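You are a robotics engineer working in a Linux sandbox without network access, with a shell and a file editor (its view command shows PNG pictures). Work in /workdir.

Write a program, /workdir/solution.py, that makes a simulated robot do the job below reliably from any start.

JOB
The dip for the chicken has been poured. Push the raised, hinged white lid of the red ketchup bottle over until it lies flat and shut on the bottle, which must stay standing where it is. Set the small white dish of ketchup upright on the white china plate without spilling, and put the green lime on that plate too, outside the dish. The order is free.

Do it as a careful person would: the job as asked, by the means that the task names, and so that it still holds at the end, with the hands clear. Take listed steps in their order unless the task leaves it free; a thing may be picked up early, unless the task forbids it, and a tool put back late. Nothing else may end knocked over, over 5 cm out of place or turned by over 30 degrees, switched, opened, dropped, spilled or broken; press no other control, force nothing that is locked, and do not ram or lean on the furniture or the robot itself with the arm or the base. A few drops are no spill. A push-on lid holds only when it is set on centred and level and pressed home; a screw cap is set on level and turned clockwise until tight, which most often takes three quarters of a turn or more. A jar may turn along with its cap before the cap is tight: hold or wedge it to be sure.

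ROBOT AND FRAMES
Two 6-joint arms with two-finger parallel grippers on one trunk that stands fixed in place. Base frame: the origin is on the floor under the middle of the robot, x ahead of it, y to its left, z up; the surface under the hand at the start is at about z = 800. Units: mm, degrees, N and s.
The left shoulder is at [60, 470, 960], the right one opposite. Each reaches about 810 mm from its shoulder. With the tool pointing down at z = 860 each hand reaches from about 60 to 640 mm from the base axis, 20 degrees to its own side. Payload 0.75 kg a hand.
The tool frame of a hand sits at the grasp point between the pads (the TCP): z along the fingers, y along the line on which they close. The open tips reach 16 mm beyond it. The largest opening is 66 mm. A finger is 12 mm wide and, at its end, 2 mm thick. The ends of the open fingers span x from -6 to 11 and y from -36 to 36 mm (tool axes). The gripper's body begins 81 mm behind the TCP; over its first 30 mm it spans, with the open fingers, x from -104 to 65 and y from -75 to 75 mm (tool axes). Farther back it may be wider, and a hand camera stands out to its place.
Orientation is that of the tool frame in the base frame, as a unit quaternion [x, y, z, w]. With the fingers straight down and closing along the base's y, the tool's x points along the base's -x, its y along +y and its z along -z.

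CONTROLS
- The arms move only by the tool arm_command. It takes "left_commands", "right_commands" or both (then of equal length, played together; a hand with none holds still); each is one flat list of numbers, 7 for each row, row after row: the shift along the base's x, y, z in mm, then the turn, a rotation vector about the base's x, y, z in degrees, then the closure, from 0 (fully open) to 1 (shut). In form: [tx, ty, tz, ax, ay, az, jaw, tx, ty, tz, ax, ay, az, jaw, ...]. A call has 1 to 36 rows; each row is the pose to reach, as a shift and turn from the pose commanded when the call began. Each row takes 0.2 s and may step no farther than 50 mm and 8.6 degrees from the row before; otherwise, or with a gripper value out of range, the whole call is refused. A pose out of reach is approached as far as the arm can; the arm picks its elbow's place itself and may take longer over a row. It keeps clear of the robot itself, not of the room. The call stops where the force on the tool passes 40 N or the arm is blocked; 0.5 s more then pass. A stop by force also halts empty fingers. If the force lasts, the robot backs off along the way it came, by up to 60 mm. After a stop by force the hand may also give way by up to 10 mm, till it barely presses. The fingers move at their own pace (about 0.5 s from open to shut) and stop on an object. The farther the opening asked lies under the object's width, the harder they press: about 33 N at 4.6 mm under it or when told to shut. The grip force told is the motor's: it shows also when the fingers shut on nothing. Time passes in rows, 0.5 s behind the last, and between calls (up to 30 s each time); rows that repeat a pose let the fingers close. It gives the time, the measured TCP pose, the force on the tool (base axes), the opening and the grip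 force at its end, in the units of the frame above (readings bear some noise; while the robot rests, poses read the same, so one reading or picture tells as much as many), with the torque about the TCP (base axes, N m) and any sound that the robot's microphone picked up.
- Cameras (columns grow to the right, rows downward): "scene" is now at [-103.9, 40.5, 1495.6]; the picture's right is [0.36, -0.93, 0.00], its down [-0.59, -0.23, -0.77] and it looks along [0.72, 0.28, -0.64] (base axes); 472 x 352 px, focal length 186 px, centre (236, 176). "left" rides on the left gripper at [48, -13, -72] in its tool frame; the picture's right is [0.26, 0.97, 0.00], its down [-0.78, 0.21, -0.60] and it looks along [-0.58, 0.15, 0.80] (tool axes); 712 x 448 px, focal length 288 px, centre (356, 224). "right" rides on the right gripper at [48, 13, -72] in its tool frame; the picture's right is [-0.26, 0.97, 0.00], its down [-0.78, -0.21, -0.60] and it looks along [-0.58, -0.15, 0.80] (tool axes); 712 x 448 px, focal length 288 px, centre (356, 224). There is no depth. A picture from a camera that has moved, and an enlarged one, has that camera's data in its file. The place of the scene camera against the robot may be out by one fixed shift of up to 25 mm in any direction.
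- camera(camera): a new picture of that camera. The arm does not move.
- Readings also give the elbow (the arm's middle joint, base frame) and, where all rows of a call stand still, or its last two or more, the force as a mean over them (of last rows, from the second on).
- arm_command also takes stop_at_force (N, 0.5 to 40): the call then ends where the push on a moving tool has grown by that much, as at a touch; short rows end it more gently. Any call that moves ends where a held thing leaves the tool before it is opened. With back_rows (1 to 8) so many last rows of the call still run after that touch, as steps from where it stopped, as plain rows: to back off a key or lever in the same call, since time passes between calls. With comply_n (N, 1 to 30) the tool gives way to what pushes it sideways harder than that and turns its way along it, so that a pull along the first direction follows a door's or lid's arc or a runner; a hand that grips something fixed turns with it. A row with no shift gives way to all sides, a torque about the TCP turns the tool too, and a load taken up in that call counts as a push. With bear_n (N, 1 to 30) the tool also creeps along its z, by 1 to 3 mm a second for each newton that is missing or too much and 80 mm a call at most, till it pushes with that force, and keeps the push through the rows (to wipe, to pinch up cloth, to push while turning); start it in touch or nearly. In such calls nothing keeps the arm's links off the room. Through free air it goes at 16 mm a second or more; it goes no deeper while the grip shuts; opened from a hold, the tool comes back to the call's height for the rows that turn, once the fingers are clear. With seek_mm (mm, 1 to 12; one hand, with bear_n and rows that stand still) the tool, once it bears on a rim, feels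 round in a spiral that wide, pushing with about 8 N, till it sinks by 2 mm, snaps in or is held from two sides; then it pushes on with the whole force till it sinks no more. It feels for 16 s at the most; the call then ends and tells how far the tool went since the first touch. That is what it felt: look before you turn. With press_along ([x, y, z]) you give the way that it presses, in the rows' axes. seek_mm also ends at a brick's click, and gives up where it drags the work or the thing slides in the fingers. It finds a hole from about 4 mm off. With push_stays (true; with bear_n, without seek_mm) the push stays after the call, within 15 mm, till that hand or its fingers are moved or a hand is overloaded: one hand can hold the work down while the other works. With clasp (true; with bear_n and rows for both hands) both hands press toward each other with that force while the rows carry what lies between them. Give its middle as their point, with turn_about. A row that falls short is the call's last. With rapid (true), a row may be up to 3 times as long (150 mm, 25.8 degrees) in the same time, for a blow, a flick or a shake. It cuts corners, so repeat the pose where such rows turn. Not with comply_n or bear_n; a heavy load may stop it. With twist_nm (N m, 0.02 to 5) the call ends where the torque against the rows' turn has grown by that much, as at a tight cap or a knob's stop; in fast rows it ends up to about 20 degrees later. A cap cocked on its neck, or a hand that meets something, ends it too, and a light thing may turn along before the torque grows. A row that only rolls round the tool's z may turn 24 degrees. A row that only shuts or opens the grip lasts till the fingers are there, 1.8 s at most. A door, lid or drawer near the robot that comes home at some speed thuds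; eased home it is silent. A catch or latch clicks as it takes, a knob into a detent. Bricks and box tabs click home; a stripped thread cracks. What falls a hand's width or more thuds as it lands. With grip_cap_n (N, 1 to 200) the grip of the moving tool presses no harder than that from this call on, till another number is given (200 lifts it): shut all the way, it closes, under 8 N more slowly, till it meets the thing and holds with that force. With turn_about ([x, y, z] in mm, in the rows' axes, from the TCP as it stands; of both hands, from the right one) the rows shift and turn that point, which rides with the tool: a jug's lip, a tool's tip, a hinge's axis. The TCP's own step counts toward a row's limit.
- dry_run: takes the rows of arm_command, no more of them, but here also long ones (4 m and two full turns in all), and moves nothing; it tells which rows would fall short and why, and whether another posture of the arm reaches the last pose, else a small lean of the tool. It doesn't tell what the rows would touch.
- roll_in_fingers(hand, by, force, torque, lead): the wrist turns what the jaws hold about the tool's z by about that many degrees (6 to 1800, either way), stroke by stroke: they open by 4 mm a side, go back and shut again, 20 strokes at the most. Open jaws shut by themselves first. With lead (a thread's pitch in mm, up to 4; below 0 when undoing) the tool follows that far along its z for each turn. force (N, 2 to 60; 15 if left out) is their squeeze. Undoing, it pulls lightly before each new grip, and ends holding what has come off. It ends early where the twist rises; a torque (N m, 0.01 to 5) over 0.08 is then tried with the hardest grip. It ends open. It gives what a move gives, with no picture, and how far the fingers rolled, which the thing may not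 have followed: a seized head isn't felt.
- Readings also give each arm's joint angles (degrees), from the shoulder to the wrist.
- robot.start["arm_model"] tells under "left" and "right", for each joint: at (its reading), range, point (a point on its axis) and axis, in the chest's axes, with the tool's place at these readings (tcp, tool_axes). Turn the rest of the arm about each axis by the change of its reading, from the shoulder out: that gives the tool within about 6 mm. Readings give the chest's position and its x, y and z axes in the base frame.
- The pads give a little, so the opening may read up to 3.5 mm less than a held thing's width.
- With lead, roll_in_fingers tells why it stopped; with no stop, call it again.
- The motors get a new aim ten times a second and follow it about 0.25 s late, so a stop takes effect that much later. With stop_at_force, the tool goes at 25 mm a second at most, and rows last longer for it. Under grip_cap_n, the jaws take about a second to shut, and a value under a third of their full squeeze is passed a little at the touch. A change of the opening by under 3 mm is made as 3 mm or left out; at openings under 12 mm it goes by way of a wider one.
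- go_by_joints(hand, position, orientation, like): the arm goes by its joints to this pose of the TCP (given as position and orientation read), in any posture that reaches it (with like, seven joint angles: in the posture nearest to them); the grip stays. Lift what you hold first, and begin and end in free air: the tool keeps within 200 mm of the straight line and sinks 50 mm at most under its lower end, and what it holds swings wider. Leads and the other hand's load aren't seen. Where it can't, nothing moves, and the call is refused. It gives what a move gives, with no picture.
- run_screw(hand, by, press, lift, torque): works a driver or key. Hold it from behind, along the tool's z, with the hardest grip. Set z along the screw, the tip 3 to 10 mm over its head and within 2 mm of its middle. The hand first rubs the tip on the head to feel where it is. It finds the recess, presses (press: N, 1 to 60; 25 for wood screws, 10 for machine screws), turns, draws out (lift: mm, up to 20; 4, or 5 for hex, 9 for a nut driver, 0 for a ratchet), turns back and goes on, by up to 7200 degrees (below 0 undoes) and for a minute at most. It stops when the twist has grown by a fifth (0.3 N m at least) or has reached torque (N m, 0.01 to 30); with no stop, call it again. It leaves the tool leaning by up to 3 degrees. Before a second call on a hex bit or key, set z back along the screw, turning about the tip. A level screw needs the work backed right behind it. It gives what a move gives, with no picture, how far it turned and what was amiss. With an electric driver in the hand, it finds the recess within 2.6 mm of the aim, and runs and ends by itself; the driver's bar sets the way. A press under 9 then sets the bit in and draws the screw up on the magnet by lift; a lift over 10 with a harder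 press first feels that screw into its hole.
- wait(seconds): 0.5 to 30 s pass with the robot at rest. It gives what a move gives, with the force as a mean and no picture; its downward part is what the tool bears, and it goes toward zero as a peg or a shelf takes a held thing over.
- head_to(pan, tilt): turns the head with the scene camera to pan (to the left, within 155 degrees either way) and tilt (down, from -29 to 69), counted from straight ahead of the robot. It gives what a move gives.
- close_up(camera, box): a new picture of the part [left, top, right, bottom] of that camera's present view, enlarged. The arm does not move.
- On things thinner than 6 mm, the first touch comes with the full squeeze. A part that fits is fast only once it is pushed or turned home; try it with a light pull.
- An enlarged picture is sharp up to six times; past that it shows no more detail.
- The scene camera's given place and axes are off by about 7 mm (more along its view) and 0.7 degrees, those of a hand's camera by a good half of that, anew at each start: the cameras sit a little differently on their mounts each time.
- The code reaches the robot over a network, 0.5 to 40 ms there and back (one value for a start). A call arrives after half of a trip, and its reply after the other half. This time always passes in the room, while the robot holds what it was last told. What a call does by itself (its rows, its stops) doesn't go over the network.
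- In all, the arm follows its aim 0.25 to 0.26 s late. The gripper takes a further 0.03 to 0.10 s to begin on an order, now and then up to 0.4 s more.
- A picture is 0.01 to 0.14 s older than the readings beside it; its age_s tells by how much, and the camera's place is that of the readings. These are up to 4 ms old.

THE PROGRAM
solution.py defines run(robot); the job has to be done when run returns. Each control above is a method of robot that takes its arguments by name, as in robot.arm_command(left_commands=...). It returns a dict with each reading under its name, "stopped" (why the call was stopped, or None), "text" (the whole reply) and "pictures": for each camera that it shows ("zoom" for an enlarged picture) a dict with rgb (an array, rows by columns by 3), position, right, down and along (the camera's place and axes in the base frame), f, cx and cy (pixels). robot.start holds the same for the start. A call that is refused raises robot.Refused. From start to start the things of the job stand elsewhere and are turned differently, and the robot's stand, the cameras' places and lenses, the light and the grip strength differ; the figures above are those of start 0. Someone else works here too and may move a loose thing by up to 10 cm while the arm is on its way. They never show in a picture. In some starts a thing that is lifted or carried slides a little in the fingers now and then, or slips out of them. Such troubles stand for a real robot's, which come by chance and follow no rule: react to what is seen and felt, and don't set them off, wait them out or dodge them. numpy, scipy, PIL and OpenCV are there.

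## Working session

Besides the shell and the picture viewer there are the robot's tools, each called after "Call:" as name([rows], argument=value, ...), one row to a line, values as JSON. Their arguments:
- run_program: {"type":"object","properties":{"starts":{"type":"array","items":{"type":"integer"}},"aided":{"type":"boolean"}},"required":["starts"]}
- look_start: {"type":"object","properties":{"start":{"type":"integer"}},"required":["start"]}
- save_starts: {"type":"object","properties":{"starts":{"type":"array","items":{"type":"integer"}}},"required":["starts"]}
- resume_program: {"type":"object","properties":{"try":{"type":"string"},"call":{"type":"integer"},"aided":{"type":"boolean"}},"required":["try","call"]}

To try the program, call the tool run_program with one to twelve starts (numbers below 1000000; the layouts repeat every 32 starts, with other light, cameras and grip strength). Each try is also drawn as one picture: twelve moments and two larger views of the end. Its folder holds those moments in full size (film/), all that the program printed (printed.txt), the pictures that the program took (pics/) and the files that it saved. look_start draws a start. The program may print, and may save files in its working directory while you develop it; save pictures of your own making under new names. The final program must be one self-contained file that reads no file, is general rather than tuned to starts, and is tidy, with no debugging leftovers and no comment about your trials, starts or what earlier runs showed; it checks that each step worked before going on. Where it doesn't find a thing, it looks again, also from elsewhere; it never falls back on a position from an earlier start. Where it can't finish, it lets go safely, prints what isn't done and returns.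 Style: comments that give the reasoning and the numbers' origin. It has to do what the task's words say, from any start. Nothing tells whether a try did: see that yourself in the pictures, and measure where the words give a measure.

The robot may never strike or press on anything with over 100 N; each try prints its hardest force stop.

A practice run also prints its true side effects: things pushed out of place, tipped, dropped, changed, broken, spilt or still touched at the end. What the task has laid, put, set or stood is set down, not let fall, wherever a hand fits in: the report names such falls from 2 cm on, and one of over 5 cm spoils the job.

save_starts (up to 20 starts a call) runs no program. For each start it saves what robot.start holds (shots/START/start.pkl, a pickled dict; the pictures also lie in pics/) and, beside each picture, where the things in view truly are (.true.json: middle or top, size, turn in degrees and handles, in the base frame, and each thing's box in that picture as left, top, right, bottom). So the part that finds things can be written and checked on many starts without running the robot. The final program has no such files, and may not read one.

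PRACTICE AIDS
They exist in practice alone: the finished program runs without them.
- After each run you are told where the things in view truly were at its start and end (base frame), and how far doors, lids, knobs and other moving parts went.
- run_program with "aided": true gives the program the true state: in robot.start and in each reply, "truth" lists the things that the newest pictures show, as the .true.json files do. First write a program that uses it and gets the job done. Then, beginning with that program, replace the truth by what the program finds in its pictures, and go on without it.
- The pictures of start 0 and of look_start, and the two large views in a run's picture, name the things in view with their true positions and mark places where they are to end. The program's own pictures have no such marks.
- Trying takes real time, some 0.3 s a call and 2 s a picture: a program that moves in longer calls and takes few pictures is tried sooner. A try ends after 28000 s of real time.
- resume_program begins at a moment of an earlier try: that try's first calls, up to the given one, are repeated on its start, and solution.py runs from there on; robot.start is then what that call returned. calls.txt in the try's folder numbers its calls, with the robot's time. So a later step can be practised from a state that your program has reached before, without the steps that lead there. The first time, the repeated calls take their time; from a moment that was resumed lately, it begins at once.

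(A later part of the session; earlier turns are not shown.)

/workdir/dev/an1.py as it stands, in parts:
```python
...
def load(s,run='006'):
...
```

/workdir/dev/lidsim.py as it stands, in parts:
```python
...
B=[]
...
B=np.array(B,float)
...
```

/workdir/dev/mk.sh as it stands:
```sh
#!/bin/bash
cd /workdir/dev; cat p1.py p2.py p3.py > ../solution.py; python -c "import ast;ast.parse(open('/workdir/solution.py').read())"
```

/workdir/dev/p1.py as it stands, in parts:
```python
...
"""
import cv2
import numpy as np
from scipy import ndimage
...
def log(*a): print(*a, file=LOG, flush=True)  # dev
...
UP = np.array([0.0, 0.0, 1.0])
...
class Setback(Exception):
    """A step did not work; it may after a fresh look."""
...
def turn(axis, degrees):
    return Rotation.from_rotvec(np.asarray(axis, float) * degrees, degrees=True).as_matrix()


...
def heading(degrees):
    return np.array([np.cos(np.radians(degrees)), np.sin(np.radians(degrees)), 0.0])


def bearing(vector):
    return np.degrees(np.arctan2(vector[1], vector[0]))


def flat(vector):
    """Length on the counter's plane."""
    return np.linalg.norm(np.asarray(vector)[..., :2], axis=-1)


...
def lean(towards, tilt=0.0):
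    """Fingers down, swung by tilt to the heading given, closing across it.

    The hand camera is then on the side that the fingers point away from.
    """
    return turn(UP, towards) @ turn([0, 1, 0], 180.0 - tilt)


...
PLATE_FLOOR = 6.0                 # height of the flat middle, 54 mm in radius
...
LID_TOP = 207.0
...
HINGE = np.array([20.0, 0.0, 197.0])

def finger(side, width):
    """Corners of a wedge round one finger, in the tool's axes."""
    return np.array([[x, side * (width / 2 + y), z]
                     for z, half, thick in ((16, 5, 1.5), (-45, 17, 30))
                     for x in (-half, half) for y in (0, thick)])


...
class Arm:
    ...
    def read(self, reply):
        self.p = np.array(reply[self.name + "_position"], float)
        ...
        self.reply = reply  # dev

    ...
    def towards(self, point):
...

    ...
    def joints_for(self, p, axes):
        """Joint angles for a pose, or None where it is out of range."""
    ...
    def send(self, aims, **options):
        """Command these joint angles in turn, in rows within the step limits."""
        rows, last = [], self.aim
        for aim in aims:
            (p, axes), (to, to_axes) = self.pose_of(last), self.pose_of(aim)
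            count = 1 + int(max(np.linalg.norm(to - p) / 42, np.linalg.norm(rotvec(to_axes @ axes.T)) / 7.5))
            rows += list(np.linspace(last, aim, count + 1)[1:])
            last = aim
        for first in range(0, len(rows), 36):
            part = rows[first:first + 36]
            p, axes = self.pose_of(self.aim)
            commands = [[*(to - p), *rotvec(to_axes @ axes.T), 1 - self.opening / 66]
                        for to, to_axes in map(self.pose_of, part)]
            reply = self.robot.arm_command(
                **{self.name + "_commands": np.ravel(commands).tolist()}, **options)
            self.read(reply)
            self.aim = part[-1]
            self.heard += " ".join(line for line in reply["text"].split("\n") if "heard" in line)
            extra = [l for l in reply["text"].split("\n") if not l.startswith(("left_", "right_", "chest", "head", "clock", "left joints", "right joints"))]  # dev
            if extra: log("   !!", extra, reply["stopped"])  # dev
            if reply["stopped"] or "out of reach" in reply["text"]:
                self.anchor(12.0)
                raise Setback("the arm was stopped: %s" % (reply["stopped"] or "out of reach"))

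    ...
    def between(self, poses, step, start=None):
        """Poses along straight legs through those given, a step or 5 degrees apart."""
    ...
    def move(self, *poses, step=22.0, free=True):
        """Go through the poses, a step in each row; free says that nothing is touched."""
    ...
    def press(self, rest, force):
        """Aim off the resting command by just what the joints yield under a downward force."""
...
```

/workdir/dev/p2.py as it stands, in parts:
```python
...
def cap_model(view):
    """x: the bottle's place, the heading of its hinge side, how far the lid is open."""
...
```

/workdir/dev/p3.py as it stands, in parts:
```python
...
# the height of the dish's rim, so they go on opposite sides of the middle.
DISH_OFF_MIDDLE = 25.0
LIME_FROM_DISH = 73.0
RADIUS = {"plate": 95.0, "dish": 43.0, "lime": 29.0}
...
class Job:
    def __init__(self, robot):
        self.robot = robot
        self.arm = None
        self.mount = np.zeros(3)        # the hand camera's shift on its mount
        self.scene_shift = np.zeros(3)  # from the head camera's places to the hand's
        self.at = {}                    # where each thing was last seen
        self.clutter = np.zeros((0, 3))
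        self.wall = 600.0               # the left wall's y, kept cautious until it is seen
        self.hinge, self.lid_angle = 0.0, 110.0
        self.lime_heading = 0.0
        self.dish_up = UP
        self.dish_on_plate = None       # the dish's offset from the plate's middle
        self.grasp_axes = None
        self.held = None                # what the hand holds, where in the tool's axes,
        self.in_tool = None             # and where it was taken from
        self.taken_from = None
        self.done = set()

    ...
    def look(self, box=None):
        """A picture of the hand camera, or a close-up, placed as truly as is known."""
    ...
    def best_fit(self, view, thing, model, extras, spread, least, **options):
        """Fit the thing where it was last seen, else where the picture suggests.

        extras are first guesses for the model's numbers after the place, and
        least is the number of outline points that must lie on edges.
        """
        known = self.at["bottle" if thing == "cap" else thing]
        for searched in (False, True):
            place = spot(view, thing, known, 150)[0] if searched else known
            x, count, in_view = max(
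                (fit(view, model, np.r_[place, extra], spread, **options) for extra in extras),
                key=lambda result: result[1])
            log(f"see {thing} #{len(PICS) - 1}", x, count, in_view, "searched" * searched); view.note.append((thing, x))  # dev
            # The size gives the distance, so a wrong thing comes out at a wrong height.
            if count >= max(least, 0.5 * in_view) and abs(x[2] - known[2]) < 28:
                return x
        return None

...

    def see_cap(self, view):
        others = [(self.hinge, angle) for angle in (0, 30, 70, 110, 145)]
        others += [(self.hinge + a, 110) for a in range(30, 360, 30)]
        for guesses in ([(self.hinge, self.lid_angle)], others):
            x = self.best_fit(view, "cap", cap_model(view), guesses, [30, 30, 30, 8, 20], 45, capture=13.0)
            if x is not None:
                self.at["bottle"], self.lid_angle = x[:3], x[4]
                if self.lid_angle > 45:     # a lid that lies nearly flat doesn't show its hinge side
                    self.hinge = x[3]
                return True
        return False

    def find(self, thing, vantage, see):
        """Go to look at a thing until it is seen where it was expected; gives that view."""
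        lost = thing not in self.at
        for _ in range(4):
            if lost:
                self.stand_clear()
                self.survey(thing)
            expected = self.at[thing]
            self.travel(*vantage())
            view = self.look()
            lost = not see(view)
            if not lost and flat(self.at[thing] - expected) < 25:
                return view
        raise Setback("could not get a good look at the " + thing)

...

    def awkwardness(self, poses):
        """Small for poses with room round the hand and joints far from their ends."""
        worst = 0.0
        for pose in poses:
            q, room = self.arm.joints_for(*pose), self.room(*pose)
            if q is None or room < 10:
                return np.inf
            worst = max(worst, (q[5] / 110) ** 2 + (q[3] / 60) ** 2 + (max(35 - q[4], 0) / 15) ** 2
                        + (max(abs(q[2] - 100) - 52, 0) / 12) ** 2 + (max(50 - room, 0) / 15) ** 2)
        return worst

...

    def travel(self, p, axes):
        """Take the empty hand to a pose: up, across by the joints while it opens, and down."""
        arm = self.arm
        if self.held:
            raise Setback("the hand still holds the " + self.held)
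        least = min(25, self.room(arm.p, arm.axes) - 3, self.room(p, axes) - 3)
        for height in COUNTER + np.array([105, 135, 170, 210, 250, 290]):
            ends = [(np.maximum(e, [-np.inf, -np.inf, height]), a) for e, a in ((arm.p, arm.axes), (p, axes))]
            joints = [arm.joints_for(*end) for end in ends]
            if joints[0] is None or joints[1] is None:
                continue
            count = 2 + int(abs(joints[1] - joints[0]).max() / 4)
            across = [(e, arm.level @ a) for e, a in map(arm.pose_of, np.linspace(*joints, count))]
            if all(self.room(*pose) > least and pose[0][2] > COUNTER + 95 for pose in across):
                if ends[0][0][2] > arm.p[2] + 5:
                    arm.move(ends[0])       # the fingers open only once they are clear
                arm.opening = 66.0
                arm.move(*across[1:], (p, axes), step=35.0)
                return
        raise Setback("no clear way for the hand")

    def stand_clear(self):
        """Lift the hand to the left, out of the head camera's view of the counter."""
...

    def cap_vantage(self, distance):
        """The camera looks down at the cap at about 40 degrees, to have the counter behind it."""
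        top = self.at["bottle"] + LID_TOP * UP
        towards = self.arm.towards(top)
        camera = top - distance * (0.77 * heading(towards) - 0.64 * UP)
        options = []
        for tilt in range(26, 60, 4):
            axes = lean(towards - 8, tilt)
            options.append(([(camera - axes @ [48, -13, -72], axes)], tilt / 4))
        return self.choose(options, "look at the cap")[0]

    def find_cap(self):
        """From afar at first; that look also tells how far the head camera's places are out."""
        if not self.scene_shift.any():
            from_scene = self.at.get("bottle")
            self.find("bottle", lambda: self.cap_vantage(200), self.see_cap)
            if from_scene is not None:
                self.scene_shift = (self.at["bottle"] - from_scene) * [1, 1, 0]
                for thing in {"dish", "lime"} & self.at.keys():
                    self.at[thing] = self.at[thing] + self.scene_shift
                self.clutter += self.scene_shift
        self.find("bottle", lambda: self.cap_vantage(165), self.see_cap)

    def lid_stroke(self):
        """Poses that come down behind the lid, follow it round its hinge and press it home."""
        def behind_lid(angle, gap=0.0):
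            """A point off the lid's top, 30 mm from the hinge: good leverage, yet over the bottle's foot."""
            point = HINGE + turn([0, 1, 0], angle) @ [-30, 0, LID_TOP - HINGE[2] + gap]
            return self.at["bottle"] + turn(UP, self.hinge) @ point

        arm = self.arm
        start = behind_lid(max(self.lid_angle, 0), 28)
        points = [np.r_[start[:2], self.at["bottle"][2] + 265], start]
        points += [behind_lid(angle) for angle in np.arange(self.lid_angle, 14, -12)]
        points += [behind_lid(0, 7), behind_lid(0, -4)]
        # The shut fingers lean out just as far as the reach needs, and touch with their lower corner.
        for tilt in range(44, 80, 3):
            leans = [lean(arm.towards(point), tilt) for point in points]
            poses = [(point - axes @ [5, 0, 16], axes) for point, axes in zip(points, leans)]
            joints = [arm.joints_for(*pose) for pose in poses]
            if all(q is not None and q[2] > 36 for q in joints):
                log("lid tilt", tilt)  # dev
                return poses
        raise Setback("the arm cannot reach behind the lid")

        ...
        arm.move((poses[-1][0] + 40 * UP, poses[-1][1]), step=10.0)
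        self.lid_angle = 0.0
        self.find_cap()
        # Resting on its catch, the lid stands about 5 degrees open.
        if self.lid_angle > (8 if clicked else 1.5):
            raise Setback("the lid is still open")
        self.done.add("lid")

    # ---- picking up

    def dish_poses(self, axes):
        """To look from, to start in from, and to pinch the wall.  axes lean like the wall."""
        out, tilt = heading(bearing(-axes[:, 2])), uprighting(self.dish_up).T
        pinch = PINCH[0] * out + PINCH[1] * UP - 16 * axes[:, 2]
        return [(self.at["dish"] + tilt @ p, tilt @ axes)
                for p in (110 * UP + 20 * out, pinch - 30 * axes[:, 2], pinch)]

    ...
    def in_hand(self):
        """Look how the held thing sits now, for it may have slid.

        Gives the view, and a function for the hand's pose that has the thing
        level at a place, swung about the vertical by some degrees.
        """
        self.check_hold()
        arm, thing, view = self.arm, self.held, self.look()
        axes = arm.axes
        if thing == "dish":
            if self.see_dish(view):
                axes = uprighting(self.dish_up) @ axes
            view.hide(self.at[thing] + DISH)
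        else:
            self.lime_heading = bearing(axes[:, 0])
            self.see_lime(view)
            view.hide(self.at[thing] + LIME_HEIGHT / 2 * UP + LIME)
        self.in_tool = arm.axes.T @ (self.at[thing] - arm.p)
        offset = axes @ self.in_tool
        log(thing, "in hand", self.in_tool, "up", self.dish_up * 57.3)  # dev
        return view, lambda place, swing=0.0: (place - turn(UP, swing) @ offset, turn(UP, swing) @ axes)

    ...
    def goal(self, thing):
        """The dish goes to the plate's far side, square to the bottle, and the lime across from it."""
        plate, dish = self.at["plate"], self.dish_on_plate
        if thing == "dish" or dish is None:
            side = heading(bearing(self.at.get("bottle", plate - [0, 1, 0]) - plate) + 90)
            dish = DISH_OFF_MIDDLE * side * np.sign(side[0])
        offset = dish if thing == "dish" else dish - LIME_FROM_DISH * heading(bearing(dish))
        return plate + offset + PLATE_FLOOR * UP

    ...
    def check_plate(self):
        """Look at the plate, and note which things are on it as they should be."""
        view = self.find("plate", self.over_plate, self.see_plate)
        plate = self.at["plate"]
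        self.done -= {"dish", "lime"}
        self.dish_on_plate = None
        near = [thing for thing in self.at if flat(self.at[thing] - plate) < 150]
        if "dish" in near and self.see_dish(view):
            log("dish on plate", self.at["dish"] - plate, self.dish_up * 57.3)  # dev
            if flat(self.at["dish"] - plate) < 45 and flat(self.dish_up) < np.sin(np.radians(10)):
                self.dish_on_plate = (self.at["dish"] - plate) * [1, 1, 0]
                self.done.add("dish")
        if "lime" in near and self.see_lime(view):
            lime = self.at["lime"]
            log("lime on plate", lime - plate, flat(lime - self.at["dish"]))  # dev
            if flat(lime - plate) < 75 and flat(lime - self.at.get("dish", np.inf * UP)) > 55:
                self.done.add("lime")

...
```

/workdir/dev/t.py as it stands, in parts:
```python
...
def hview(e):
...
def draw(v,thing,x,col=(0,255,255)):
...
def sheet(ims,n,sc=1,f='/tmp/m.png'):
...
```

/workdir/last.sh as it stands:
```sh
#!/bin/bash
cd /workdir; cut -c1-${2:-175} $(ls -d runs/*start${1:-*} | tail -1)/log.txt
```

```bash
cd /workdir/dev; python - <<'EOF'
p=open('p3.py').read()
a=p.index("    def awkwardness"); b=p.index("    def travel")
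p=p[:a]+'''    def awkwardness(self, pose, touching):
        """Small for a pose with room round the hand and joints far from their ends."""
        q = self.arm.joints_for(*pose)
        room = np.inf if touching else self.room(*pose)
        if q is None or room < 10:
            return np.inf
        return ((q[5] / 110) ** 2 + (q[3] / 60) ** 2 + (max(35 - q[4], 0) / 15) ** 2
                + (max(abs(q[2] - 100) - 52, 0) / 12) ** 2 + (max(50 - room, 0) / 15) ** 2)

    def choose(self, options, what, touching=False):
        """Of (poses, extra cost) pairs, the poses that suit the arm best.

        touching says that they are meant to touch the bottle.
        """
        costs = [max(self.awkwardness(pose, touching) for pose in poses) + extra for poses, extra in options]
        if not np.isfinite(min(costs)):
            raise Setback("the arm cannot reach to " + what)
        log("choose", what, int(np.argmin(costs)), round(min(costs), 2))  # dev
        return options[int(np.argmin(costs))][0]

'''+p[b:]
a=p.index("    def lid_stroke"); b=p.index("    # ---- picking up")
p=p[:a]+'''    def on_lid(self, angle, radius, gap):
        """A point off the top of the lid when it is open by this angle, so far from the hinge."""
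        point = HINGE + turn([0, 1, 0], angle) @ [-radius, 0, LID_TOP - HINGE[2] + gap]
        return self.at["bottle"] + turn(UP, self.hinge) @ point

    def swing_lid(self):
        """Straddle the lid with the open fingers pointing along its hinge, and swing it onto its catch.

        The flat inside of one finger then pushes square to the lid.  A finger
        that slanted across it could jam on its edge, and about half a newton
        up there tips the bottle.
        """
        arm = self.arm
        arc = [self.on_lid(angle, 25, 3) for angle in np.linspace(self.lid_angle, 12, 11)]
        behind = arc[0] + 18 * heading(self.hinge)
        above = np.r_[behind[:2], self.at["bottle"][2] + 265]
        options = []
        for side, skew, tilt in product((1, -1), (0, 7, 14), (62, 68, 74)):
            axes = lean(self.hinge - side * (90 - skew), tilt)
            poses = [(tip - axes @ [0, side * 33, 16], axes) for tip in [above, behind] + arc]
            options.append((poses, (skew / 7) ** 2 + ((tilt - 70) / 8) ** 2))
        poses = self.choose(options, "swing the lid", touching=True)
        self.travel(*poses[0])
        arm.move(poses[1], step=10.0)
        if "truth" in self.robot.start: self.look()  # dev
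        arm.move(*poses[2:], step=5.0, free=False)
        if "truth" in self.robot.start: self.look()  # dev
        arm.move((arm.p + 22 * UP, arm.axes), step=10.0)

    def press_lid(self):
        """Press the lid home 30 mm from the hinge: good leverage, yet over the bottle's foot.

        The shut fingers lean straight away from the shoulder, where the wrist
        is stiffest, and touch with their lower corner.
        """
        arm = self.arm
        tips = [self.on_lid(0, 30, gap) for gap in (28, 8, -4)]
        leans = [(lean(arm.towards(tips[0]), tilt), tilt) for tilt in range(38, 70, 3)]
        poses = self.choose([([(tip - axes @ [5, 0, 16], axes) for tip in tips], tilt / 20)
                             for axes, tilt in leans], "press the lid", touching=True)
        arm.opening = 0.0
        arm.move(poses[0], step=15.0)
        arm.move(poses[1], step=8.0)
        arm.move(poses[2], step=3.0, free=False)
        # The catch's force is unknown: press a little harder each time, till it clicks.
        rest, touch = arm.aim, arm.p
        for force in (2, 4, 6, 8, 11, 14, 17, 20, 24, 28):
            if "click" in arm.heard or np.linalg.norm(arm.p - touch) > 9:   # or the bottle gives way
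                break
            arm.press(rest, force)
        arm.send(np.linspace(arm.aim, rest, 4)[1:])
        arm.move((poses[2][0] + 40 * UP, poses[2][1]), step=10.0)

    def shut_lid(self):
        self.find_cap()
        self.arm.heard = ""
        if self.lid_angle > 20:
            self.swing_lid()
        self.press_lid()
        self.lid_angle = 0.0
        self.find_cap()
        # Resting on its catch, the lid stands about 5 degrees open.
        if self.lid_angle > (8 if "click" in self.arm.heard else 1.5):
            raise Setback("the lid is still open")
        self.done.add("lid")

'''+p[b:]
p=p.replace('''            if flat(lime - plate) < 75 and flat(lime - self.at.get("dish", np.inf * UP)) > 55:''','''            in_dish = "dish" in near and flat(lime - self.at["dish"]) < 55
            if flat(lime - plate) < 75 and not in_dish:''')
p=p.replace("DISH_OFF_MIDDLE = 25.0","DISH_OFF_MIDDLE = 26.0").replace("LIME_FROM_DISH = 73.0","LIME_FROM_DISH = 72.0")
p=p.replace('''        offset = dish if thing == "dish" else dish - LIME_FROM_DISH * heading(bearing(dish))
        return plate + offset + PLATE_FLOOR * UP''','''        if thing == "dish":
            return plate + dish + PLATE_FLOOR * UP
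        # The lime's outer end lies on the slope, which lifts it by 3 mm.
        return plate + dish - LIME_FROM_DISH * heading(bearing(dish)) + (PLATE_FLOOR + 3) * UP''')
open('p3.py','w').write(p)
p=open('p1.py').read()
p=p.replace("import cv2\n","from itertools import product\n\nimport cv2\n")
open('p1.py','w').write(p)
EOF
./mk.sh
cat > /workdir/sum.py <<'EOF'
import sys,glob,re
# sum.py RUNPREFIX [pattern]: short summary of each try
pat=sys.argv[2] if len(sys.argv)>2 else r'SETBACK|!!|press \d|on plate|grip|TRUE|mount'
for d in sorted(glob.glob(f'/workdir/runs/{sys.argv[1]}*')):
    print('==',d.split('/')[-1])
    for l in open(d+'/log.txt'):
        if re.search(pat,l): print(re.sub(r' +',' ',re.sub(r' q \[.*','',l.rstrip()))[:170])
EOF
```

```text
(no output)
```

Call:
run_program(starts=[1,19], aided=true)

```text
start 1: the program ran to its end; ended at 88 s after 64 calls; force stops 0; side effects: none; picture: runs/014_start1/film.png
truly, at the start (base frame, mm): tomato ketchup bottle flip lid middle [431.0, 7.0, 1014.0], turned to 110.0 degrees (shut 0.0, open 150.0); dip dish middle [427.0, 396.0, 815.0], turned 150.0 degrees; serving plate middle [430.0, 187.0, 812.0], turned -90.0 degrees; lime middle [272.0, 227.0, 823.0], turned -135.0 degrees; skimmer middle [624.0, -305.0, 1054.0], turned 136.0 degrees; fried drumstick middle [615.0, -562.0, 936.0], turned -90.0 degrees; fried thigh middle [644.0, -495.0, 943.0], turned -90.0 degrees; left burner knob middle [575.0, -400.0, 858.0], turned to -0.0 degrees (shut 0.0, open 170.0); mesh colander middle [659.0, -552.0, 945.0], turned -90.0 degrees; long fried chicken piece middle [715.0, -386.0, 1072.0], turned -90.0 degrees; middle burner knob middle [567.0, -630.0, 858.0], turned to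 -0.0 degrees (shut 0.0, open 170.0); tomato ketchup bottle middle [400.0, 7.0, 898.0], turned -90.0 degrees; small fried chicken piece middle [692.0, -477.0, 944.0], turned -89.0 degrees; fried drumstick middle [681.0, -553.0, 938.0], turned -90.0 degrees; fried thigh middle [665.0, -611.0, 938.0], turned -90.0 degrees
truly, at the end (base frame, mm): tomato ketchup bottle flip lid middle [431.0, 7.0, 1014.0], turned to 110.0 degrees (shut 0.0, open 150.0); dip dish middle [458.0, 175.0, 822.0], turned 70.0 degrees; serving plate middle [430.0, 187.0, 812.0], turned -90.0 degrees; lime middle [393.0, 203.0, 833.0], turned -19.0 degrees; garlic bulb middle [540.0, 502.0, 826.0], turned -90.0 degrees; skimmer middle [624.0, -305.0, 1054.0], turned 136.0 degrees; fried drumstick middle [615.0, -562.0, 936.0], turned -90.0 degrees; fried thigh middle [644.0, -495.0, 943.0], turned -90.0 degrees; left burner knob middle [575.0, -400.0, 858.0], turned to -0.0 degrees (shut 0.0, open 170.0); mesh colander middle [659.0, -552.0, 945.0], turned -90.0 degrees; onion middle [590.0, 577.0, 839.0], turned -90.0 degrees; long fried chicken piece middle [715.0, -386.0, 1072.0], turned -90.0 degrees; middle burner knob middle [567.0, -630.0, 858.0], turned to -0.0 degrees (shut 0.0, open 170.0); small fried chicken piece middle [692.0, -477.0, 944.0], turned -89.0 degrees; fried drumstick middle [681.0, -553.0, 938.0], turned -90.0 degrees
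truly, parts that move: tomato ketchup bottle flip lid turns from 0 (shut) to 150 (open) degrees: 110 at the start, 110 to 110 on the way, 110 at the end; left burner knob turns from 0 (shut) to 170 (open) degrees: -0 at the start, -0 to -0 on the way, -0 at the end; middle burner knob turns from 0 (shut) to 170 (open) degrees: -0 at the start, -0 to -0 on the way, -0 at the end; top left unit drawer slides from 0 (shut) to 595 (open) mm: 0 at the start, 0 to 0 on the way, 0 at the end; red pressure pin slides from 0 (shut) to 7 (open) mm: -0 at the start, -0 to -0 on the way, -0 at the end; second left unit drawer slides from 0 (shut) to 595 (open) mm: 0 at the start, 0 to 0 on the way, 0 at the end
shut_lid: no clear way for the hand
shut_lid: no clear way for the hand
shut_lid: no clear way for the hand
shut_lid: no clear way for the hand
Not done: the bottle's lid is not shut

start 19: the program ran to its end; ended at 165 s after 107 calls; force stops 1, the hardest at 40 N; side effects: none; picture: runs/014_start19/film.png
truly, at the start (base frame, mm): tomato ketchup bottle flip lid middle [481.0, -121.0, 1014.0], turned to 110.0 degrees (shut 0.0, open 150.0); dip dish middle [392.0, 326.0, 815.0], turned -142.0 degrees; serving plate middle [441.0, 45.0, 812.0], turned 93.0 degrees; lime middle [413.0, 214.0, 823.0], turned 137.0 degrees; tomato ketchup bottle middle [450.0, -121.0, 898.0], turned -90.0 degrees; fried drumstick middle [665.0, -612.0, 936.0], turned -90.0 degrees; middle burner knob middle [617.0, -680.0, 858.0], turned to -0.0 degrees (shut 0.0, open 170.0)
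truly, at the end (base frame, mm): tomato ketchup bottle flip lid middle [450.0, -121.0, 1000.0], turned to -0.0 degrees (shut 0.0, open 150.0); dip dish middle [470.0, 40.0, 822.0], turned 127.0 degrees; serving plate middle [441.0, 45.0, 812.0], turned 93.0 degrees; lime middle [402.0, 51.0, 831.0], turned -180.0 degrees; garlic bulb middle [590.0, 374.0, 826.0], turned -90.0 degrees; onion middle [640.0, 449.0, 839.0], turned -90.0 degrees; fried drumstick middle [665.0, -612.0, 936.0], turned -90.0 degrees; middle burner knob middle [617.0, -680.0, 858.0], turned to -0.0 degrees (shut 0.0, open 170.0)
truly, parts that move: tomato ketchup bottle flip lid turns from 0 (shut) to 150 (open) degrees: 110 at the start, -0 to 110 on the way, -0 at the end; middle burner knob turns from 0 (shut) to 170 (open) degrees: -0 at the start, -0 to -0 on the way, -0 at the end; top left unit drawer slides from 0 (shut) to 595 (open) mm: 0 at the start, 0 to 0 on the way, 0 at the end; left burner knob turns from 0 (shut) to 170 (open) degrees: -0 at the start, -0 to -0 on the way, -0 at the end; second left unit drawer slides from 0 (shut) to 595 (open) mm: 0 at the start, 0 to 0 on the way, 0 at the end
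shut_lid: the lid is still open
shut_lid: the arm cannot reach to swing the lid
shut_lid: the arm cannot reach to swing the lid
shut_lid: the arm was stopped: stopped in row 2 (left hand): the force on the tool passed its limit at 40 N (the readings are from after the stop); the commanded pose is now the measured one
Not done: the bottle's lid is not shut
```

```bash
cd /workdir; python sum.py 014 'SETBACK|!!|press|on plate|grip|TRUE|mount|swing|see cap'
```

```text
== 014_start1
 TRUE plate [430, 187, 812] y-90 t0 | bottle [400, 7, 898] y-90 t0 | ip lid [431, 7, 1014] ang 110.0 | lime [272, 227, 823] y-135 t0 | p dish [427, 396, 815] y150 t0
mount [ 0.4 1.1 -2.3] [-0.1 -0. 0. 0.1 -0. 0.1 0. 0. -0. -0. ]
see cap #4 [402.6 1.2 800.1 2.4 110. ] 131 144
see cap #5 [402.1 3.2 801.7 2.8 111. ] 132 144
choose swing the lid 1 3.42
SETBACK shut_lid no clear way for the hand
see cap #6 [402.3 3.3 801.9 2.8 110.9] 130 144
choose swing the lid 1 3.42
SETBACK shut_lid no clear way for the hand
see cap #7 [402.5 3.3 801.9 2.9 110.7] 132 144
choose swing the lid 1 3.42
SETBACK shut_lid no clear way for the hand
see cap #8 [402.3 3.1 801.8 2.9 110.6] 127 144
choose swing the lid 1 3.43
SETBACK shut_lid no clear way for the hand
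grip 0.0 -> 2.5 33.3
 TRUE p dish [429, 396, 815] y146 t1
 TRUE p dish [428, 395, 825] y146 t2
 TRUE p dish [463, 177, 853] y71 t1
 TRUE p dish [455, 177, 840] y71 t1
 TRUE p dish [457, 176, 822] y71 t1
grip 18.5 -> 18.5 0.1
 TRUE p dish [457, 176, 821] y71 t1
dish on plate [27.7 -8.4 5.6] [-1.3 0.4 57.3]
grip 0.0 -> 43.9 15.4
 TRUE lime [271, 228, 823] y-135 t2
 TRUE lime [271, 228, 836] y-135 t2
 TRUE plate [430, 187, 812] y-90 t0 | lime [391, 198, 859] y-19 t2
 TRUE bottle [400, 7, 898] y-90 t0 | ip lid [431, 7, 1014] ang 110.0 | lime [390, 203, 849] y-19 t3
 TRUE lime [393, 203, 833] y-19 t5 | p dish [458, 175, 822] y70 t3
grip 59.9 -> 59.9 0.0
dish on plate [30.4 -9.6 6.1] [-2.5 1. 57.2]
lime on plate [-39.3 13.4 13.1] 73.32964256740661
== 014_start19
 TRUE plate [441, 45, 812] y93 t0 | bottle [450, -121, 898] y-90 t0 | ip lid [481, -121, 1014] ang 110.0 | lime [413, 214, 823] y137 t0 | p dish [392, 326, 815] y-142 t0
mount [ 2. -0.6 -0.9] [ 0. 0.1 0.1 0. -0.1 -0.1 -0. -0. -0. 0.1]
see cap #4 [ 453.8 -123.9 801. -0.6 107.7] 72 94
see cap #5 [ 454.3 -123.2 801.1 -1.2 107.4] 92 104
choose swing the lid 4 3.42
 TRUE ip lid [450, -121, 1002] ang 5.1
choose press the lid 5 2.66
press 2 [ 439.2 -116. 1024.2] [-1.4 1. 10. ]
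 TRUE ip lid [450, -121, 1002] ang 3.4
 !! ['heard: click'] None
press 4 [ 438.9 -115. 1022.4] [-1.8 4.3 11.8] heard: click
 TRUE ip lid [450, -121, 1000] ang -0.0
see cap #8 [ 455.7 -125.5 797.2 -1.4 -0.5] 36 36
see cap #8 [ 184.3 -393.2 801.1 -1.2 0. ] 0 0 searched
see cap #8 [ 455.9 -125.8 808.9 93.9 134.8] 55 68
SETBACK shut_lid the lid is still open
see cap #9 [ 456.8 -126.7 807.3 93.5 134.8] 16 16
see cap #9 [ 185.9 -395.8 808.9 93.9 134.8] 0 0 searched
see cap #9 [ 456. -125.6 808.3 428.3 113.5] 34 51
see cap #9 [ 185.9 -395.8 808.9 93.9 0. ] 0 0 searched
see cap #10 [ 456.5 -126.5 808.4 89.4 124.6] 32 67
see cap #10 [ 185. -391. 800. 93.9 134.8] 0 0 searched
see cap #10 [ 455.7 -125.2 809.3 431.2 122.3] 60 72
SETBACK shut_lid the arm cannot reach to swing the lid
see cap #11 [ 450.1 -117.2 815.8 438.4 110.6] 30 52
see cap #11 [ 185.7 -395.2 809.3 431.2 122.3] 0 0 searched
see cap #11 [ 459.7 -130.9 803.4 764. 110.9] 37 61
see cap #11 [ 185.7 -395.2 809.3 431.2 0. ] 0 0 searched
see cap #12 [ 454.9 -124.1 810.3 437.4 153.3] 48 64
SETBACK shut_lid the arm cannot reach to swing the lid
see cap #13 [ 454.8 -124.4 810.3 435.8 140. ] 41 56
see cap #13 [ 184.9 -394.1 810.3 437.4 153.3] 0 0 searched
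see cap #13 [ 456.6 -127.2 807.6 781. 117.6] 48 69
choose swing the lid 1 1.73
choose press the lid 6 2.98
press 2 [ 445.9 -127.2 1022.6] [ 5.5 -8.7 10.2]
press 4 [ 446.3 -126.4 1022.4] [ 6.5 -10.9 11.8]
press 6 [ 446.2 -125.9 1022.4] [ 8.5 -16.1 17. ]
press 8 [ 446.3 -125.6 1022.3] [ 9.1 -11.9 19.1]
press 11 [ 445.9 -124.2 1022.2] [-10.2 14.7 15.4]
press 14 [ 445.9 -124. 1022.1] [-4.7 8.3 24.4]
press 17 [ 445.1 -123.3 1022.1] [-2.5 1.3 29.3]
 !! ['stops so far: 1, the hardest at 40 N', 'stopped in row 2 (left hand): the force on the tool passed its limit at 40 N (the readings are from after the stop); the com
SETBACK shut_lid the arm was stopped: stopped in row 2 (left hand): the force on the tool passed its limit at 40 N (the readings are from after the stop); the commanded p
 !! ['stops so far: 1, the hardest at 40 N'] None
 !! ['stops so far: 1, the hardest at 40 N'] None
 !! ['stops so far: 1, the hardest at 40 N'] None
 !! ['stops so far: 1, the hardest at 40 N'] None
 !! ['stops so far: 1, the hardest at 40 N'] None
grip 0.0 -> 3.3 26.6
 TRUE p dish [393, 327, 815] y-142 t0
 !! ['stops so far: 1, the hardest at 40 N'] None
 TRUE p dish [393, 327, 827] y-143 t1
 !! ['stops so far: 1, the hardest at 40 N'] None
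 !! ['stops so far: 1, the hardest at 40 N'] None
 TRUE p dish [471, 43, 881] y128 t2
 !! ['stops so far: 1, the hardest at 40 N'] None
 TRUE p dish [465, 45, 841] y128 t1
 !! ['stops so far: 1, the hardest at 40 N'] None
 TRUE p dish [470, 41, 822] y127 t2
 !! ['stops so far: 1, the hardest at 40 N'] None
grip 19.3 -> 19.1 0.0
 TRUE plate [441, 45, 812] y93 t0 | p dish [470, 40, 822] y127 t1
 !! ['stops so far: 1, the hardest at 40 N'] None
 !! ['stops so far: 1, the hardest at 40 N'] None
 !! ['stops so far: 1, the hardest at 40 N'] None
 TRUE bottle [450, -121, 898] y-90 t0
dish on plate [28.3 -4.6 5.1] [-0.2 0.3 57.3]
 !! ['stops so far: 1, the hardest at 40 N'] None
 TRUE lime [413, 214, 823] y137 t0
 !! ['stops so far: 1, the hardest at 40 N'] None
 !! ['stops so far: 1, the hardest at 40 N'] None
 !! ['stops so far: 1, the hardest at 40 N'] None
 !! ['stops so far: 1, the hardest at 40 N'] None
grip 0.0 -> 43.9 15.0
 !! ['stops so far: 1, the hardest at 40 N'] None
 TRUE lime [413, 213, 836] y137 t0
 !! ['stops so far: 1, the hardest at 40 N'] None
 !! ['stops so far: 1, the hardest at 40 N'] None
 TRUE lime [398, 49, 890] y178 t1
 !! ['stops so far: 1, the hardest at 40 N'] None
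 TRUE lime [399, 49, 856] y179 t1
 !! ['stops so far: 1, the hardest at 40 N'] None
 TRUE ip lid [450, -121, 1000] ang -0.0 | lime [400, 50, 834] y179 t1 | p dish [470, 40, 822] y128 t1
 !! ['stops so far: 1, the hardest at 40 N'] None
grip 59.9 -> 60.1 0.1
 TRUE lime [402, 51, 831] y-180 t8
 !! ['stops so far: 1, the hardest at 40 N'] None
 !! ['stops so far: 1, the hardest at 40 N'] None
 !! ['stops so far: 1, the hardest at 40 N'] None
dish on plate [29.4 -5.1 4.7] [-0.3 0.4 57.3]
lime on plate [-40.8 6.6 4. ] 71.10279006352908
 !! ['stops so far: 1, the hardest at 40 N'] None
```

```bash
cd /workdir/dev; python - <<'EOF'
from t import *
D=pickle.load(open('../runs/014_start19/log.pkl','rb')); ims=[]
for k in (4,5,6,7,8,9):
    e=D['pics'][k]; v=hview(e)
    if e['fits']: draw(v,*e['fits'][0])
    im=v.rgb.copy(); cv2.putText(im,str(k),(3,25),0,.9,(255,255,0),2); ims.append(im); print(k,v.f,e['p'],np.degrees(np.arccos(-e['R'][2,2])))
sheet(ims,3,.7)
EOF
```

```text
4 287.5 [ 432.1  -69.9 1127.3] 50.109776666797536
5 287.5 [ 430.8  -90.4 1105.2] 50.05845958721362
6 287.5 [ 477.7 -111.5 1016.8] 67.60789855965942
7 287.5 [ 420.1 -112.4 1024.7] 67.91694292969969
8 287.5 [ 434.2  -88.2 1107.5] 50.39669585268848
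9 287.5 [ 435.7  -91.9 1116.3] 53.68889642423319
```

View /tmp/m.png

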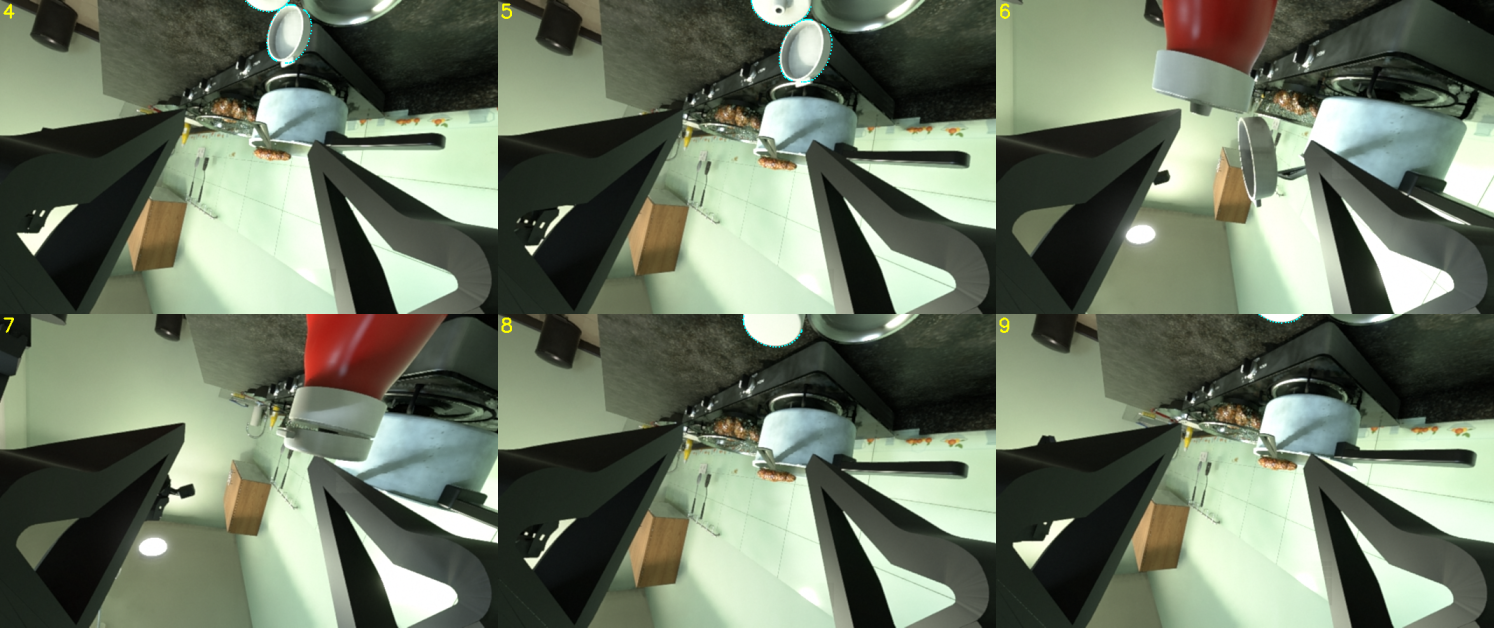

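```bash
cd /workdir/dev; python - <<'EOF'
p=open('p3.py').read()
a=p.index("    def cap_vantage"); b=p.index("    def find_cap")
p=p[:a]+'''    def cap_vantage(self, distance):
        """Look down at the cap from its side, which shows the lid's angle and has the counter behind it.

        The camera looks 37 degrees off the fingers; the cap is put 20 degrees
        above the picture's middle, clear of them and of the picture's edge.
        """
        top = self.at["bottle"] + LID_TOP * UP
        options = []
        for aside, down in product((20, 10, 0), (42, 38, 34, 30, 26)):
            towards = self.arm.towards(top) - aside
            axes = lean(towards - 8, 90 - down - 37 + 20)
            camera = top - distance * lean(towards, 90 - down)[:, 2]
            options.append(([(camera - axes @ CAMERA, axes)], (42 - down) / 5 + (20 - aside) / 15))
        return self.choose(options, "look at the cap")[0]

'''+p[b:]
a=p.index("    def see_cap"); b=p.index("    def find(")
p=p[:a]+'''    def see_cap(self, view):
        guesses = [(self.hinge or 0.0, angle) for angle in (0, 30, 70, 110, 145)]
        if self.hinge is None:
            guesses += [(a, 110) for a in range(30, 360, 30)]
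        x = self.best_fit(view, "cap", cap_model(view), guesses, [30, 30, 30, 8, 20], 45, capture=13.0)
        if x is None:
            return False
        self.at["bottle"], self.lid_angle = x[:3], x[4]
        if self.lid_angle > 45 or self.hinge is None:   # a lid that lies nearly flat hardly shows its hinge
            self.hinge = x[3]
        return True

'''+p[b:]
p=p.replace("self.hinge, self.lid_angle = 0.0, 110.0","self.hinge, self.lid_angle = None, 110.0")
p=p.replace("key=lambda result: result[1])","key=lambda result: 2 * result[1] - result[2])")
p=p.replace('''        if self.lid_angle > 20:
            self.swing_lid()
        self.press_lid()
        self.lid_angle = 0.0
        self.find_cap()
''','''        if self.lid_angle > 20:
            self.swing_lid()
            self.find_cap()
            if self.lid_angle > 20:
                raise Setback("the lid has not swung over")
        self.press_lid()
        self.find_cap()
''')
p=p.replace('''        arm.move((arm.p + 22 * UP, arm.axes), step=10.0)
''','''        self.lid_angle = 12.0
        arm.move((arm.p + 35 * UP, arm.axes), step=12.0)
''')
open('p3.py','w').write(p)
p=open('p1.py').read()
p=p.replace('''def finger(side''','''CAMERA = np.array([48.0, -13.0, -72.0])     # the left hand's camera, in the tool's axes


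def finger(side''')
p=p.replace('"left joints", "right joints"))]','"left joints", "right joints", "stops so"))]')
open('p1.py','w').write(p)
EOF
./mk.sh
cat > plan1.py <<'EOF'
from lidsim import *
log=lambda *a:None
class FA(Arm):
    def __init__(s):
        s.name,s.side='left',1; s.shoulder=np.array([60,470,960.]); s.level=np.eye(3); s.width=66; s.opening=66; s.heard=''; s.aim=np.zeros(6); s.trace=[]
    def set(s,p,a): s.p,s.read_axes=p,s.level.T@a; s.q=s.joints_for(p,a)
    def move(s,*poses,step=22.,free=True):
        way=s.between(poses,step); Q=[s.joints_for(*w) for w in way]
        if any(q is None for q in Q): raise Setback('reach')
        s.trace+=[(w,q) for w,q in zip(way,Q)]; s.set(*poses[-1]); s.width=s.opening
    def send(s,*a,**k): pass
    def press(s,*a): pass
class RB: start={}
def job(b,level=(0,0,0)):
    j=Job(RB()); j.arm=FA(); j.arm.level=turn(level,1); j.wall=650; j.at['bottle']=np.array(b,float); j.hinge=0.; return j
if __name__=='__main__':
  rng=np.random.default_rng(0)
  for s in np.argsort(flat(B-arm.shoulder))[[0,1,4,6,7,10,13,19,21,25,27,29,30,31]]:
    j=job(B[s]+np.r_[rng.normal(0,4,2),0],np.r_[rng.normal(0,2.5,2),0]); a=j.arm; p=B[s]+[-20,200,160]; a.set(p,lean(a.towards(p))); out=[]
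    try:
        for d in(200,165):
            j.travel(*j.cap_vantage(d)); out.append(f"T{np.degrees(np.arccos(-a.axes[2,2])):.0f} h{bearing(a.axes[:,2]):.0f} q2={a.q[2]:.0f} room{j.room(a.p,a.axes):.0f}")
        j.hinge=rng.normal(0,3); j.swing_lid(); out.append(f"swing T{np.degrees(np.arccos(-a.axes[2,2])):.0f} h{bearing(a.axes[:,2]):.0f}")
        j.travel(*j.cap_vantage(165)); j.press_lid(); out.append(f"press T{np.degrees(np.arccos(-a.axes[2,2])):.0f}"); j.travel(*j.cap_vantage(165))
        Q=np.array([t[1] for t in a.trace]); out.append(f"min q2 {Q[:,2].min():.0f} q4 {Q[:,4].min():.0f} maxstep {abs(np.diff(Q,axis=0)).max():.0f}")
    except Setback as e: out.append('FAIL '+str(e))
    print(s,B[s,:2],' | '.join(out))
EOF
python plan1.py
```

```text
24 [350.  44.] T31 h-84 q2=87 room53 | T31 h-84 q2=86 room24 | swing T68 h-92 | press T38 | min q2 84 q4 35 maxstep 9
25 [400.  59.] T31 h-78 q2=82 room53 | T31 h-78 q2=81 room24 | swing T68 h-94 | press T38 | min q2 79 q4 37 maxstep 9
21 [350.   3.] T31 h-86 q2=71 room53 | T31 h-86 q2=69 room24 | swing T68 h-94 | press T38 | min q2 67 q4 43 maxstep 8
9 [350. -15.] T31 h-87 q2=72 room53 | T31 h-87 q2=70 room24 | swing T62 h-87 | press T38 | min q2 70 q4 31 maxstep 8
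1 [400.   7.] T31 h-81 q2=70 room53 | T31 h-81 q2=68 room24 | swing T68 h-87 | press T38 | min q2 66 q4 41 maxstep 8
7 [450.  27.] T31 h-77 q2=60 room53 | T31 h-77 q2=57 room24 | swing T68 h-89 | press T38 | min q2 54 q4 48 maxstep 7
4 [400. -31.] T31 h-84 q2=60 room53 | T31 h-84 q2=57 room24 | swing T68 h-89 | press T38 | min q2 54 q4 40 maxstep 8
30 [350. -95.] T31 h-91 q2=45 room53 | T31 h-91 q2=40 room24 | swing T62 h-86 | press T38 | min q2 40 q4 26 maxstep 7
20 [350. -97.] T31 h-91 q2=56 room53 | T31 h-91 q2=52 room24 | swing T62 h-89 | press T38 | min q2 52 q4 29 maxstep 8
10 [ 400. -101.] T31 h-87 q2=47 room53 | T31 h-87 q2=42 room24 | swing T62 h-86 | press T38 | min q2 42 q4 29 maxstep 8
27 [450. -82.] T35 h-73 q2=44 room51 | T35 h-63 q2=40 room22 | swing T68 h-94 | press T44 | min q2 33 q4 44 maxstep 8
31 [450. -93.] T39 h-83 q2=44 room49 | T39 h-73 q2=44 room19 | swing T68 h-92 | press T44 | min q2 34 q4 47 maxstep 7
17 [450. -98.] T35 h-74 q2=43 room51 | T35 h-64 q2=38 room22 | swing T68 h-89 | press T44 | min q2 32 q4 41 maxstep 8
19 [ 450. -121.] T39 h-84 q2=42 room49 | T39 h-74 q2=42 room19 | swing T68 h-90 | press T47 | min q2 31 q4 37 maxstep 8
```

```bash
cd /workdir/dev; python - <<'EOF'
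p=open('p3.py').read()
a=p.index("    def press_lid"); b=p.index("    # ---- picking up")
p=p[:a]+'''    def pressing(self, gap, tilt):
        """The shut fingers' lower corner 30 mm from the hinge: good leverage, yet over the bottle's foot.

        They lean straight away from the shoulder, where the wrist is stiffest.
        """
        tip = self.on_lid(0, 30, gap)
        axes = lean(self.arm.towards(tip), tilt)
        return tip - axes @ [5, 0, 16], axes

    def hover_over_lid(self):
        """Measure the cap from right above it, where the hand's errors cancel; gives the fingers' tilt."""
        arm = self.arm
        poses = self.choose([([self.pressing(gap, tilt) for gap in (34, 16)], tilt / 15)
                             for tilt in range(38, 60, 3)], "press the lid", touching=True)
        arm.opening = 0.0
        arm.move(*poses[arm.p[2] < poses[1][0][2]:], step=12.0)
        expected = self.at["bottle"]
        if not self.see_cap(self.look()) or flat(self.at["bottle"] - expected) > 15:
            raise Setback("the cap is not where it was")
        if self.lid_angle > 20:
            raise Setback("the lid has not swung over")
        return np.degrees(np.arccos(-poses[1][1][2, 2]))

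    def press_lid(self, tilt):
        """The catch's force is unknown: press a little harder each time, till it clicks."""
        arm = self.arm
        arm.move(self.pressing(6, tilt), self.pressing(-3, tilt), step=3.0, free=False)
        rest, touch = arm.aim, arm.p
        for force in (2, 4, 6, 8, 10, 13, 16, 19, 22):
            if "click" in arm.heard or np.linalg.norm(arm.p - touch) > 9:   # or the bottle gives way
                break
            arm.press(rest, force)
        arm.send(np.linspace(arm.aim, rest, 4)[1:])

    def shut_lid(self):
        arm = self.arm
        self.find_cap()
        if self.lid_angle > 20:
            arm.heard = ""
            self.swing_lid()
        tilt = self.hover_over_lid()
        # Resting on its catch, the lid stands 5 degrees open.
        if "click" not in arm.heard or self.lid_angle > 2.5:
            arm.heard = ""
            self.press_lid(tilt)
            self.hover_over_lid()
        if self.lid_angle > (4 if "click" in arm.heard else 1.5):
            raise Setback("the lid is still open")
        self.done.add("lid")
        arm.move((arm.p + 25 * UP, arm.axes))

'''+p[b:]
p=p.replace("self.cap_vantage(165)","self.cap_vantage(172)").replace("self.cap_vantage(200)","self.cap_vantage(205)")
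p=p.replace("+ (max(abs(q[2] - 100) - 52, 0) / 12) ** 2 +","+ (max(abs(q[2] - 100) - 50, 0) / 9) ** 2 +")
open('p3.py','w').write(p)
p=open('plan1.py').read()
p=p.replace("for d in(200,165)","for d in(205,172)").replace("j.travel(*j.cap_vantage(165)); j.press_lid();","j.see_cap=lambda v:True; j.look=lambda:0; j.press_lid(j.hover_over_lid());").replace("; j.travel(*j.cap_vantage(165))\n","; j.hover_over_lid(); a.move((a.p+25*UP,a.axes)); j.stand_clear()\n")
open('plan1.py','w').write(p)
EOF
./mk.sh; python plan1.py
```

```text
Traceback (most recent call last):
  File "/workdir/dev/plan1.py", line 24, in <module>
    j.see_cap=lambda v:True; j.look=lambda:0; j.press_lid(j.hover_over_lid()); out.append(f"press T{np.degrees(np.arccos(-a.axes[2,2])):.0f}"); j.hover_over_lid(); a.move((a.p+25*UP,a.axes)); j.stand_clear()
                                                          ~~~~~~~~~~~~~~~~^^
  File "<string>", line 827, in hover_over_lid
TypeError: slice indices must be integers or None or have an __index__ method
```

```bash
cd /workdir/dev; sed -i 's/arm.move(\*poses\[arm.p\[2\] < poses\[1\]\[0\]\[2\]:\], step=12.0)/arm.move(*poses, step=12.0)/' p3.py; ./mk.sh; python plan1.py
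```

```text
24 [350.  44.] T31 h-84 q2=87 room57 | T31 h-84 q2=86 room29 | swing T68 h-92 | press T38 | min q2 86 q4 30 maxstep 14
25 [400.  59.] T31 h-78 q2=83 room57 | T31 h-78 q2=82 room29 | swing T68 h-94 | press T38 | min q2 81 q4 35 maxstep 12
21 [350.   3.] T31 h-86 q2=71 room57 | T31 h-86 q2=69 room29 | swing T68 h-94 | press T38 | min q2 69 q4 37 maxstep 11
9 [350. -15.] T31 h-87 q2=72 room57 | T31 h-87 q2=70 room29 | swing T62 h-87 | press T38 | min q2 70 q4 31 maxstep 13
1 [400.   7.] T31 h-81 q2=70 room57 | T31 h-81 q2=68 room29 | swing T68 h-87 | press T38 | min q2 68 q4 32 maxstep 14
7 [450.  27.] T31 h-77 q2=60 room57 | T31 h-77 q2=58 room29 | swing T68 h-89 | press T38 | min q2 57 q4 39 maxstep 11
4 [400. -31.] T31 h-84 q2=60 room57 | T31 h-84 q2=58 room29 | swing T68 h-89 | press T38 | min q2 58 q4 32 maxstep 14
30 [350. -95.] T31 h-91 q2=46 room57 | T31 h-81 q2=48 room29 | swing T62 h-86 | press T38 | min q2 46 q4 26 maxstep 14
20 [350. -97.] T31 h-91 q2=56 room57 | T31 h-91 q2=53 room29 | swing T62 h-89 | press T38 | min q2 53 q4 28 maxstep 15
10 [ 400. -101.] T31 h-87 q2=48 room57 | T31 h-77 q2=50 room29 | swing T62 h-86 | press T38 | min q2 48 q4 28 maxstep 14
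27 [450. -82.] T35 h-73 q2=45 room55 | T39 h-73 q2=50 room25 | swing T74 h-94 | press T44 | min q2 41 q4 34 maxstep 12
31 [450. -93.] T39 h-83 q2=45 room54 | T39 h-73 q2=46 room25 | swing T68 h-92 | press T47 | min q2 34 q4 37 maxstep 11
17 [450. -98.] T39 h-84 q2=47 room54 | T39 h-74 q2=48 room25 | swing T68 h-89 | press T47 | min q2 42 q4 32 maxstep 13
19 [ 450. -121.] T39 h-74 q2=52 room54 | T39 h-74 q2=44 room25 | swing T74 h-90 | press T47 | min q2 40 q4 28 maxstep 14
```

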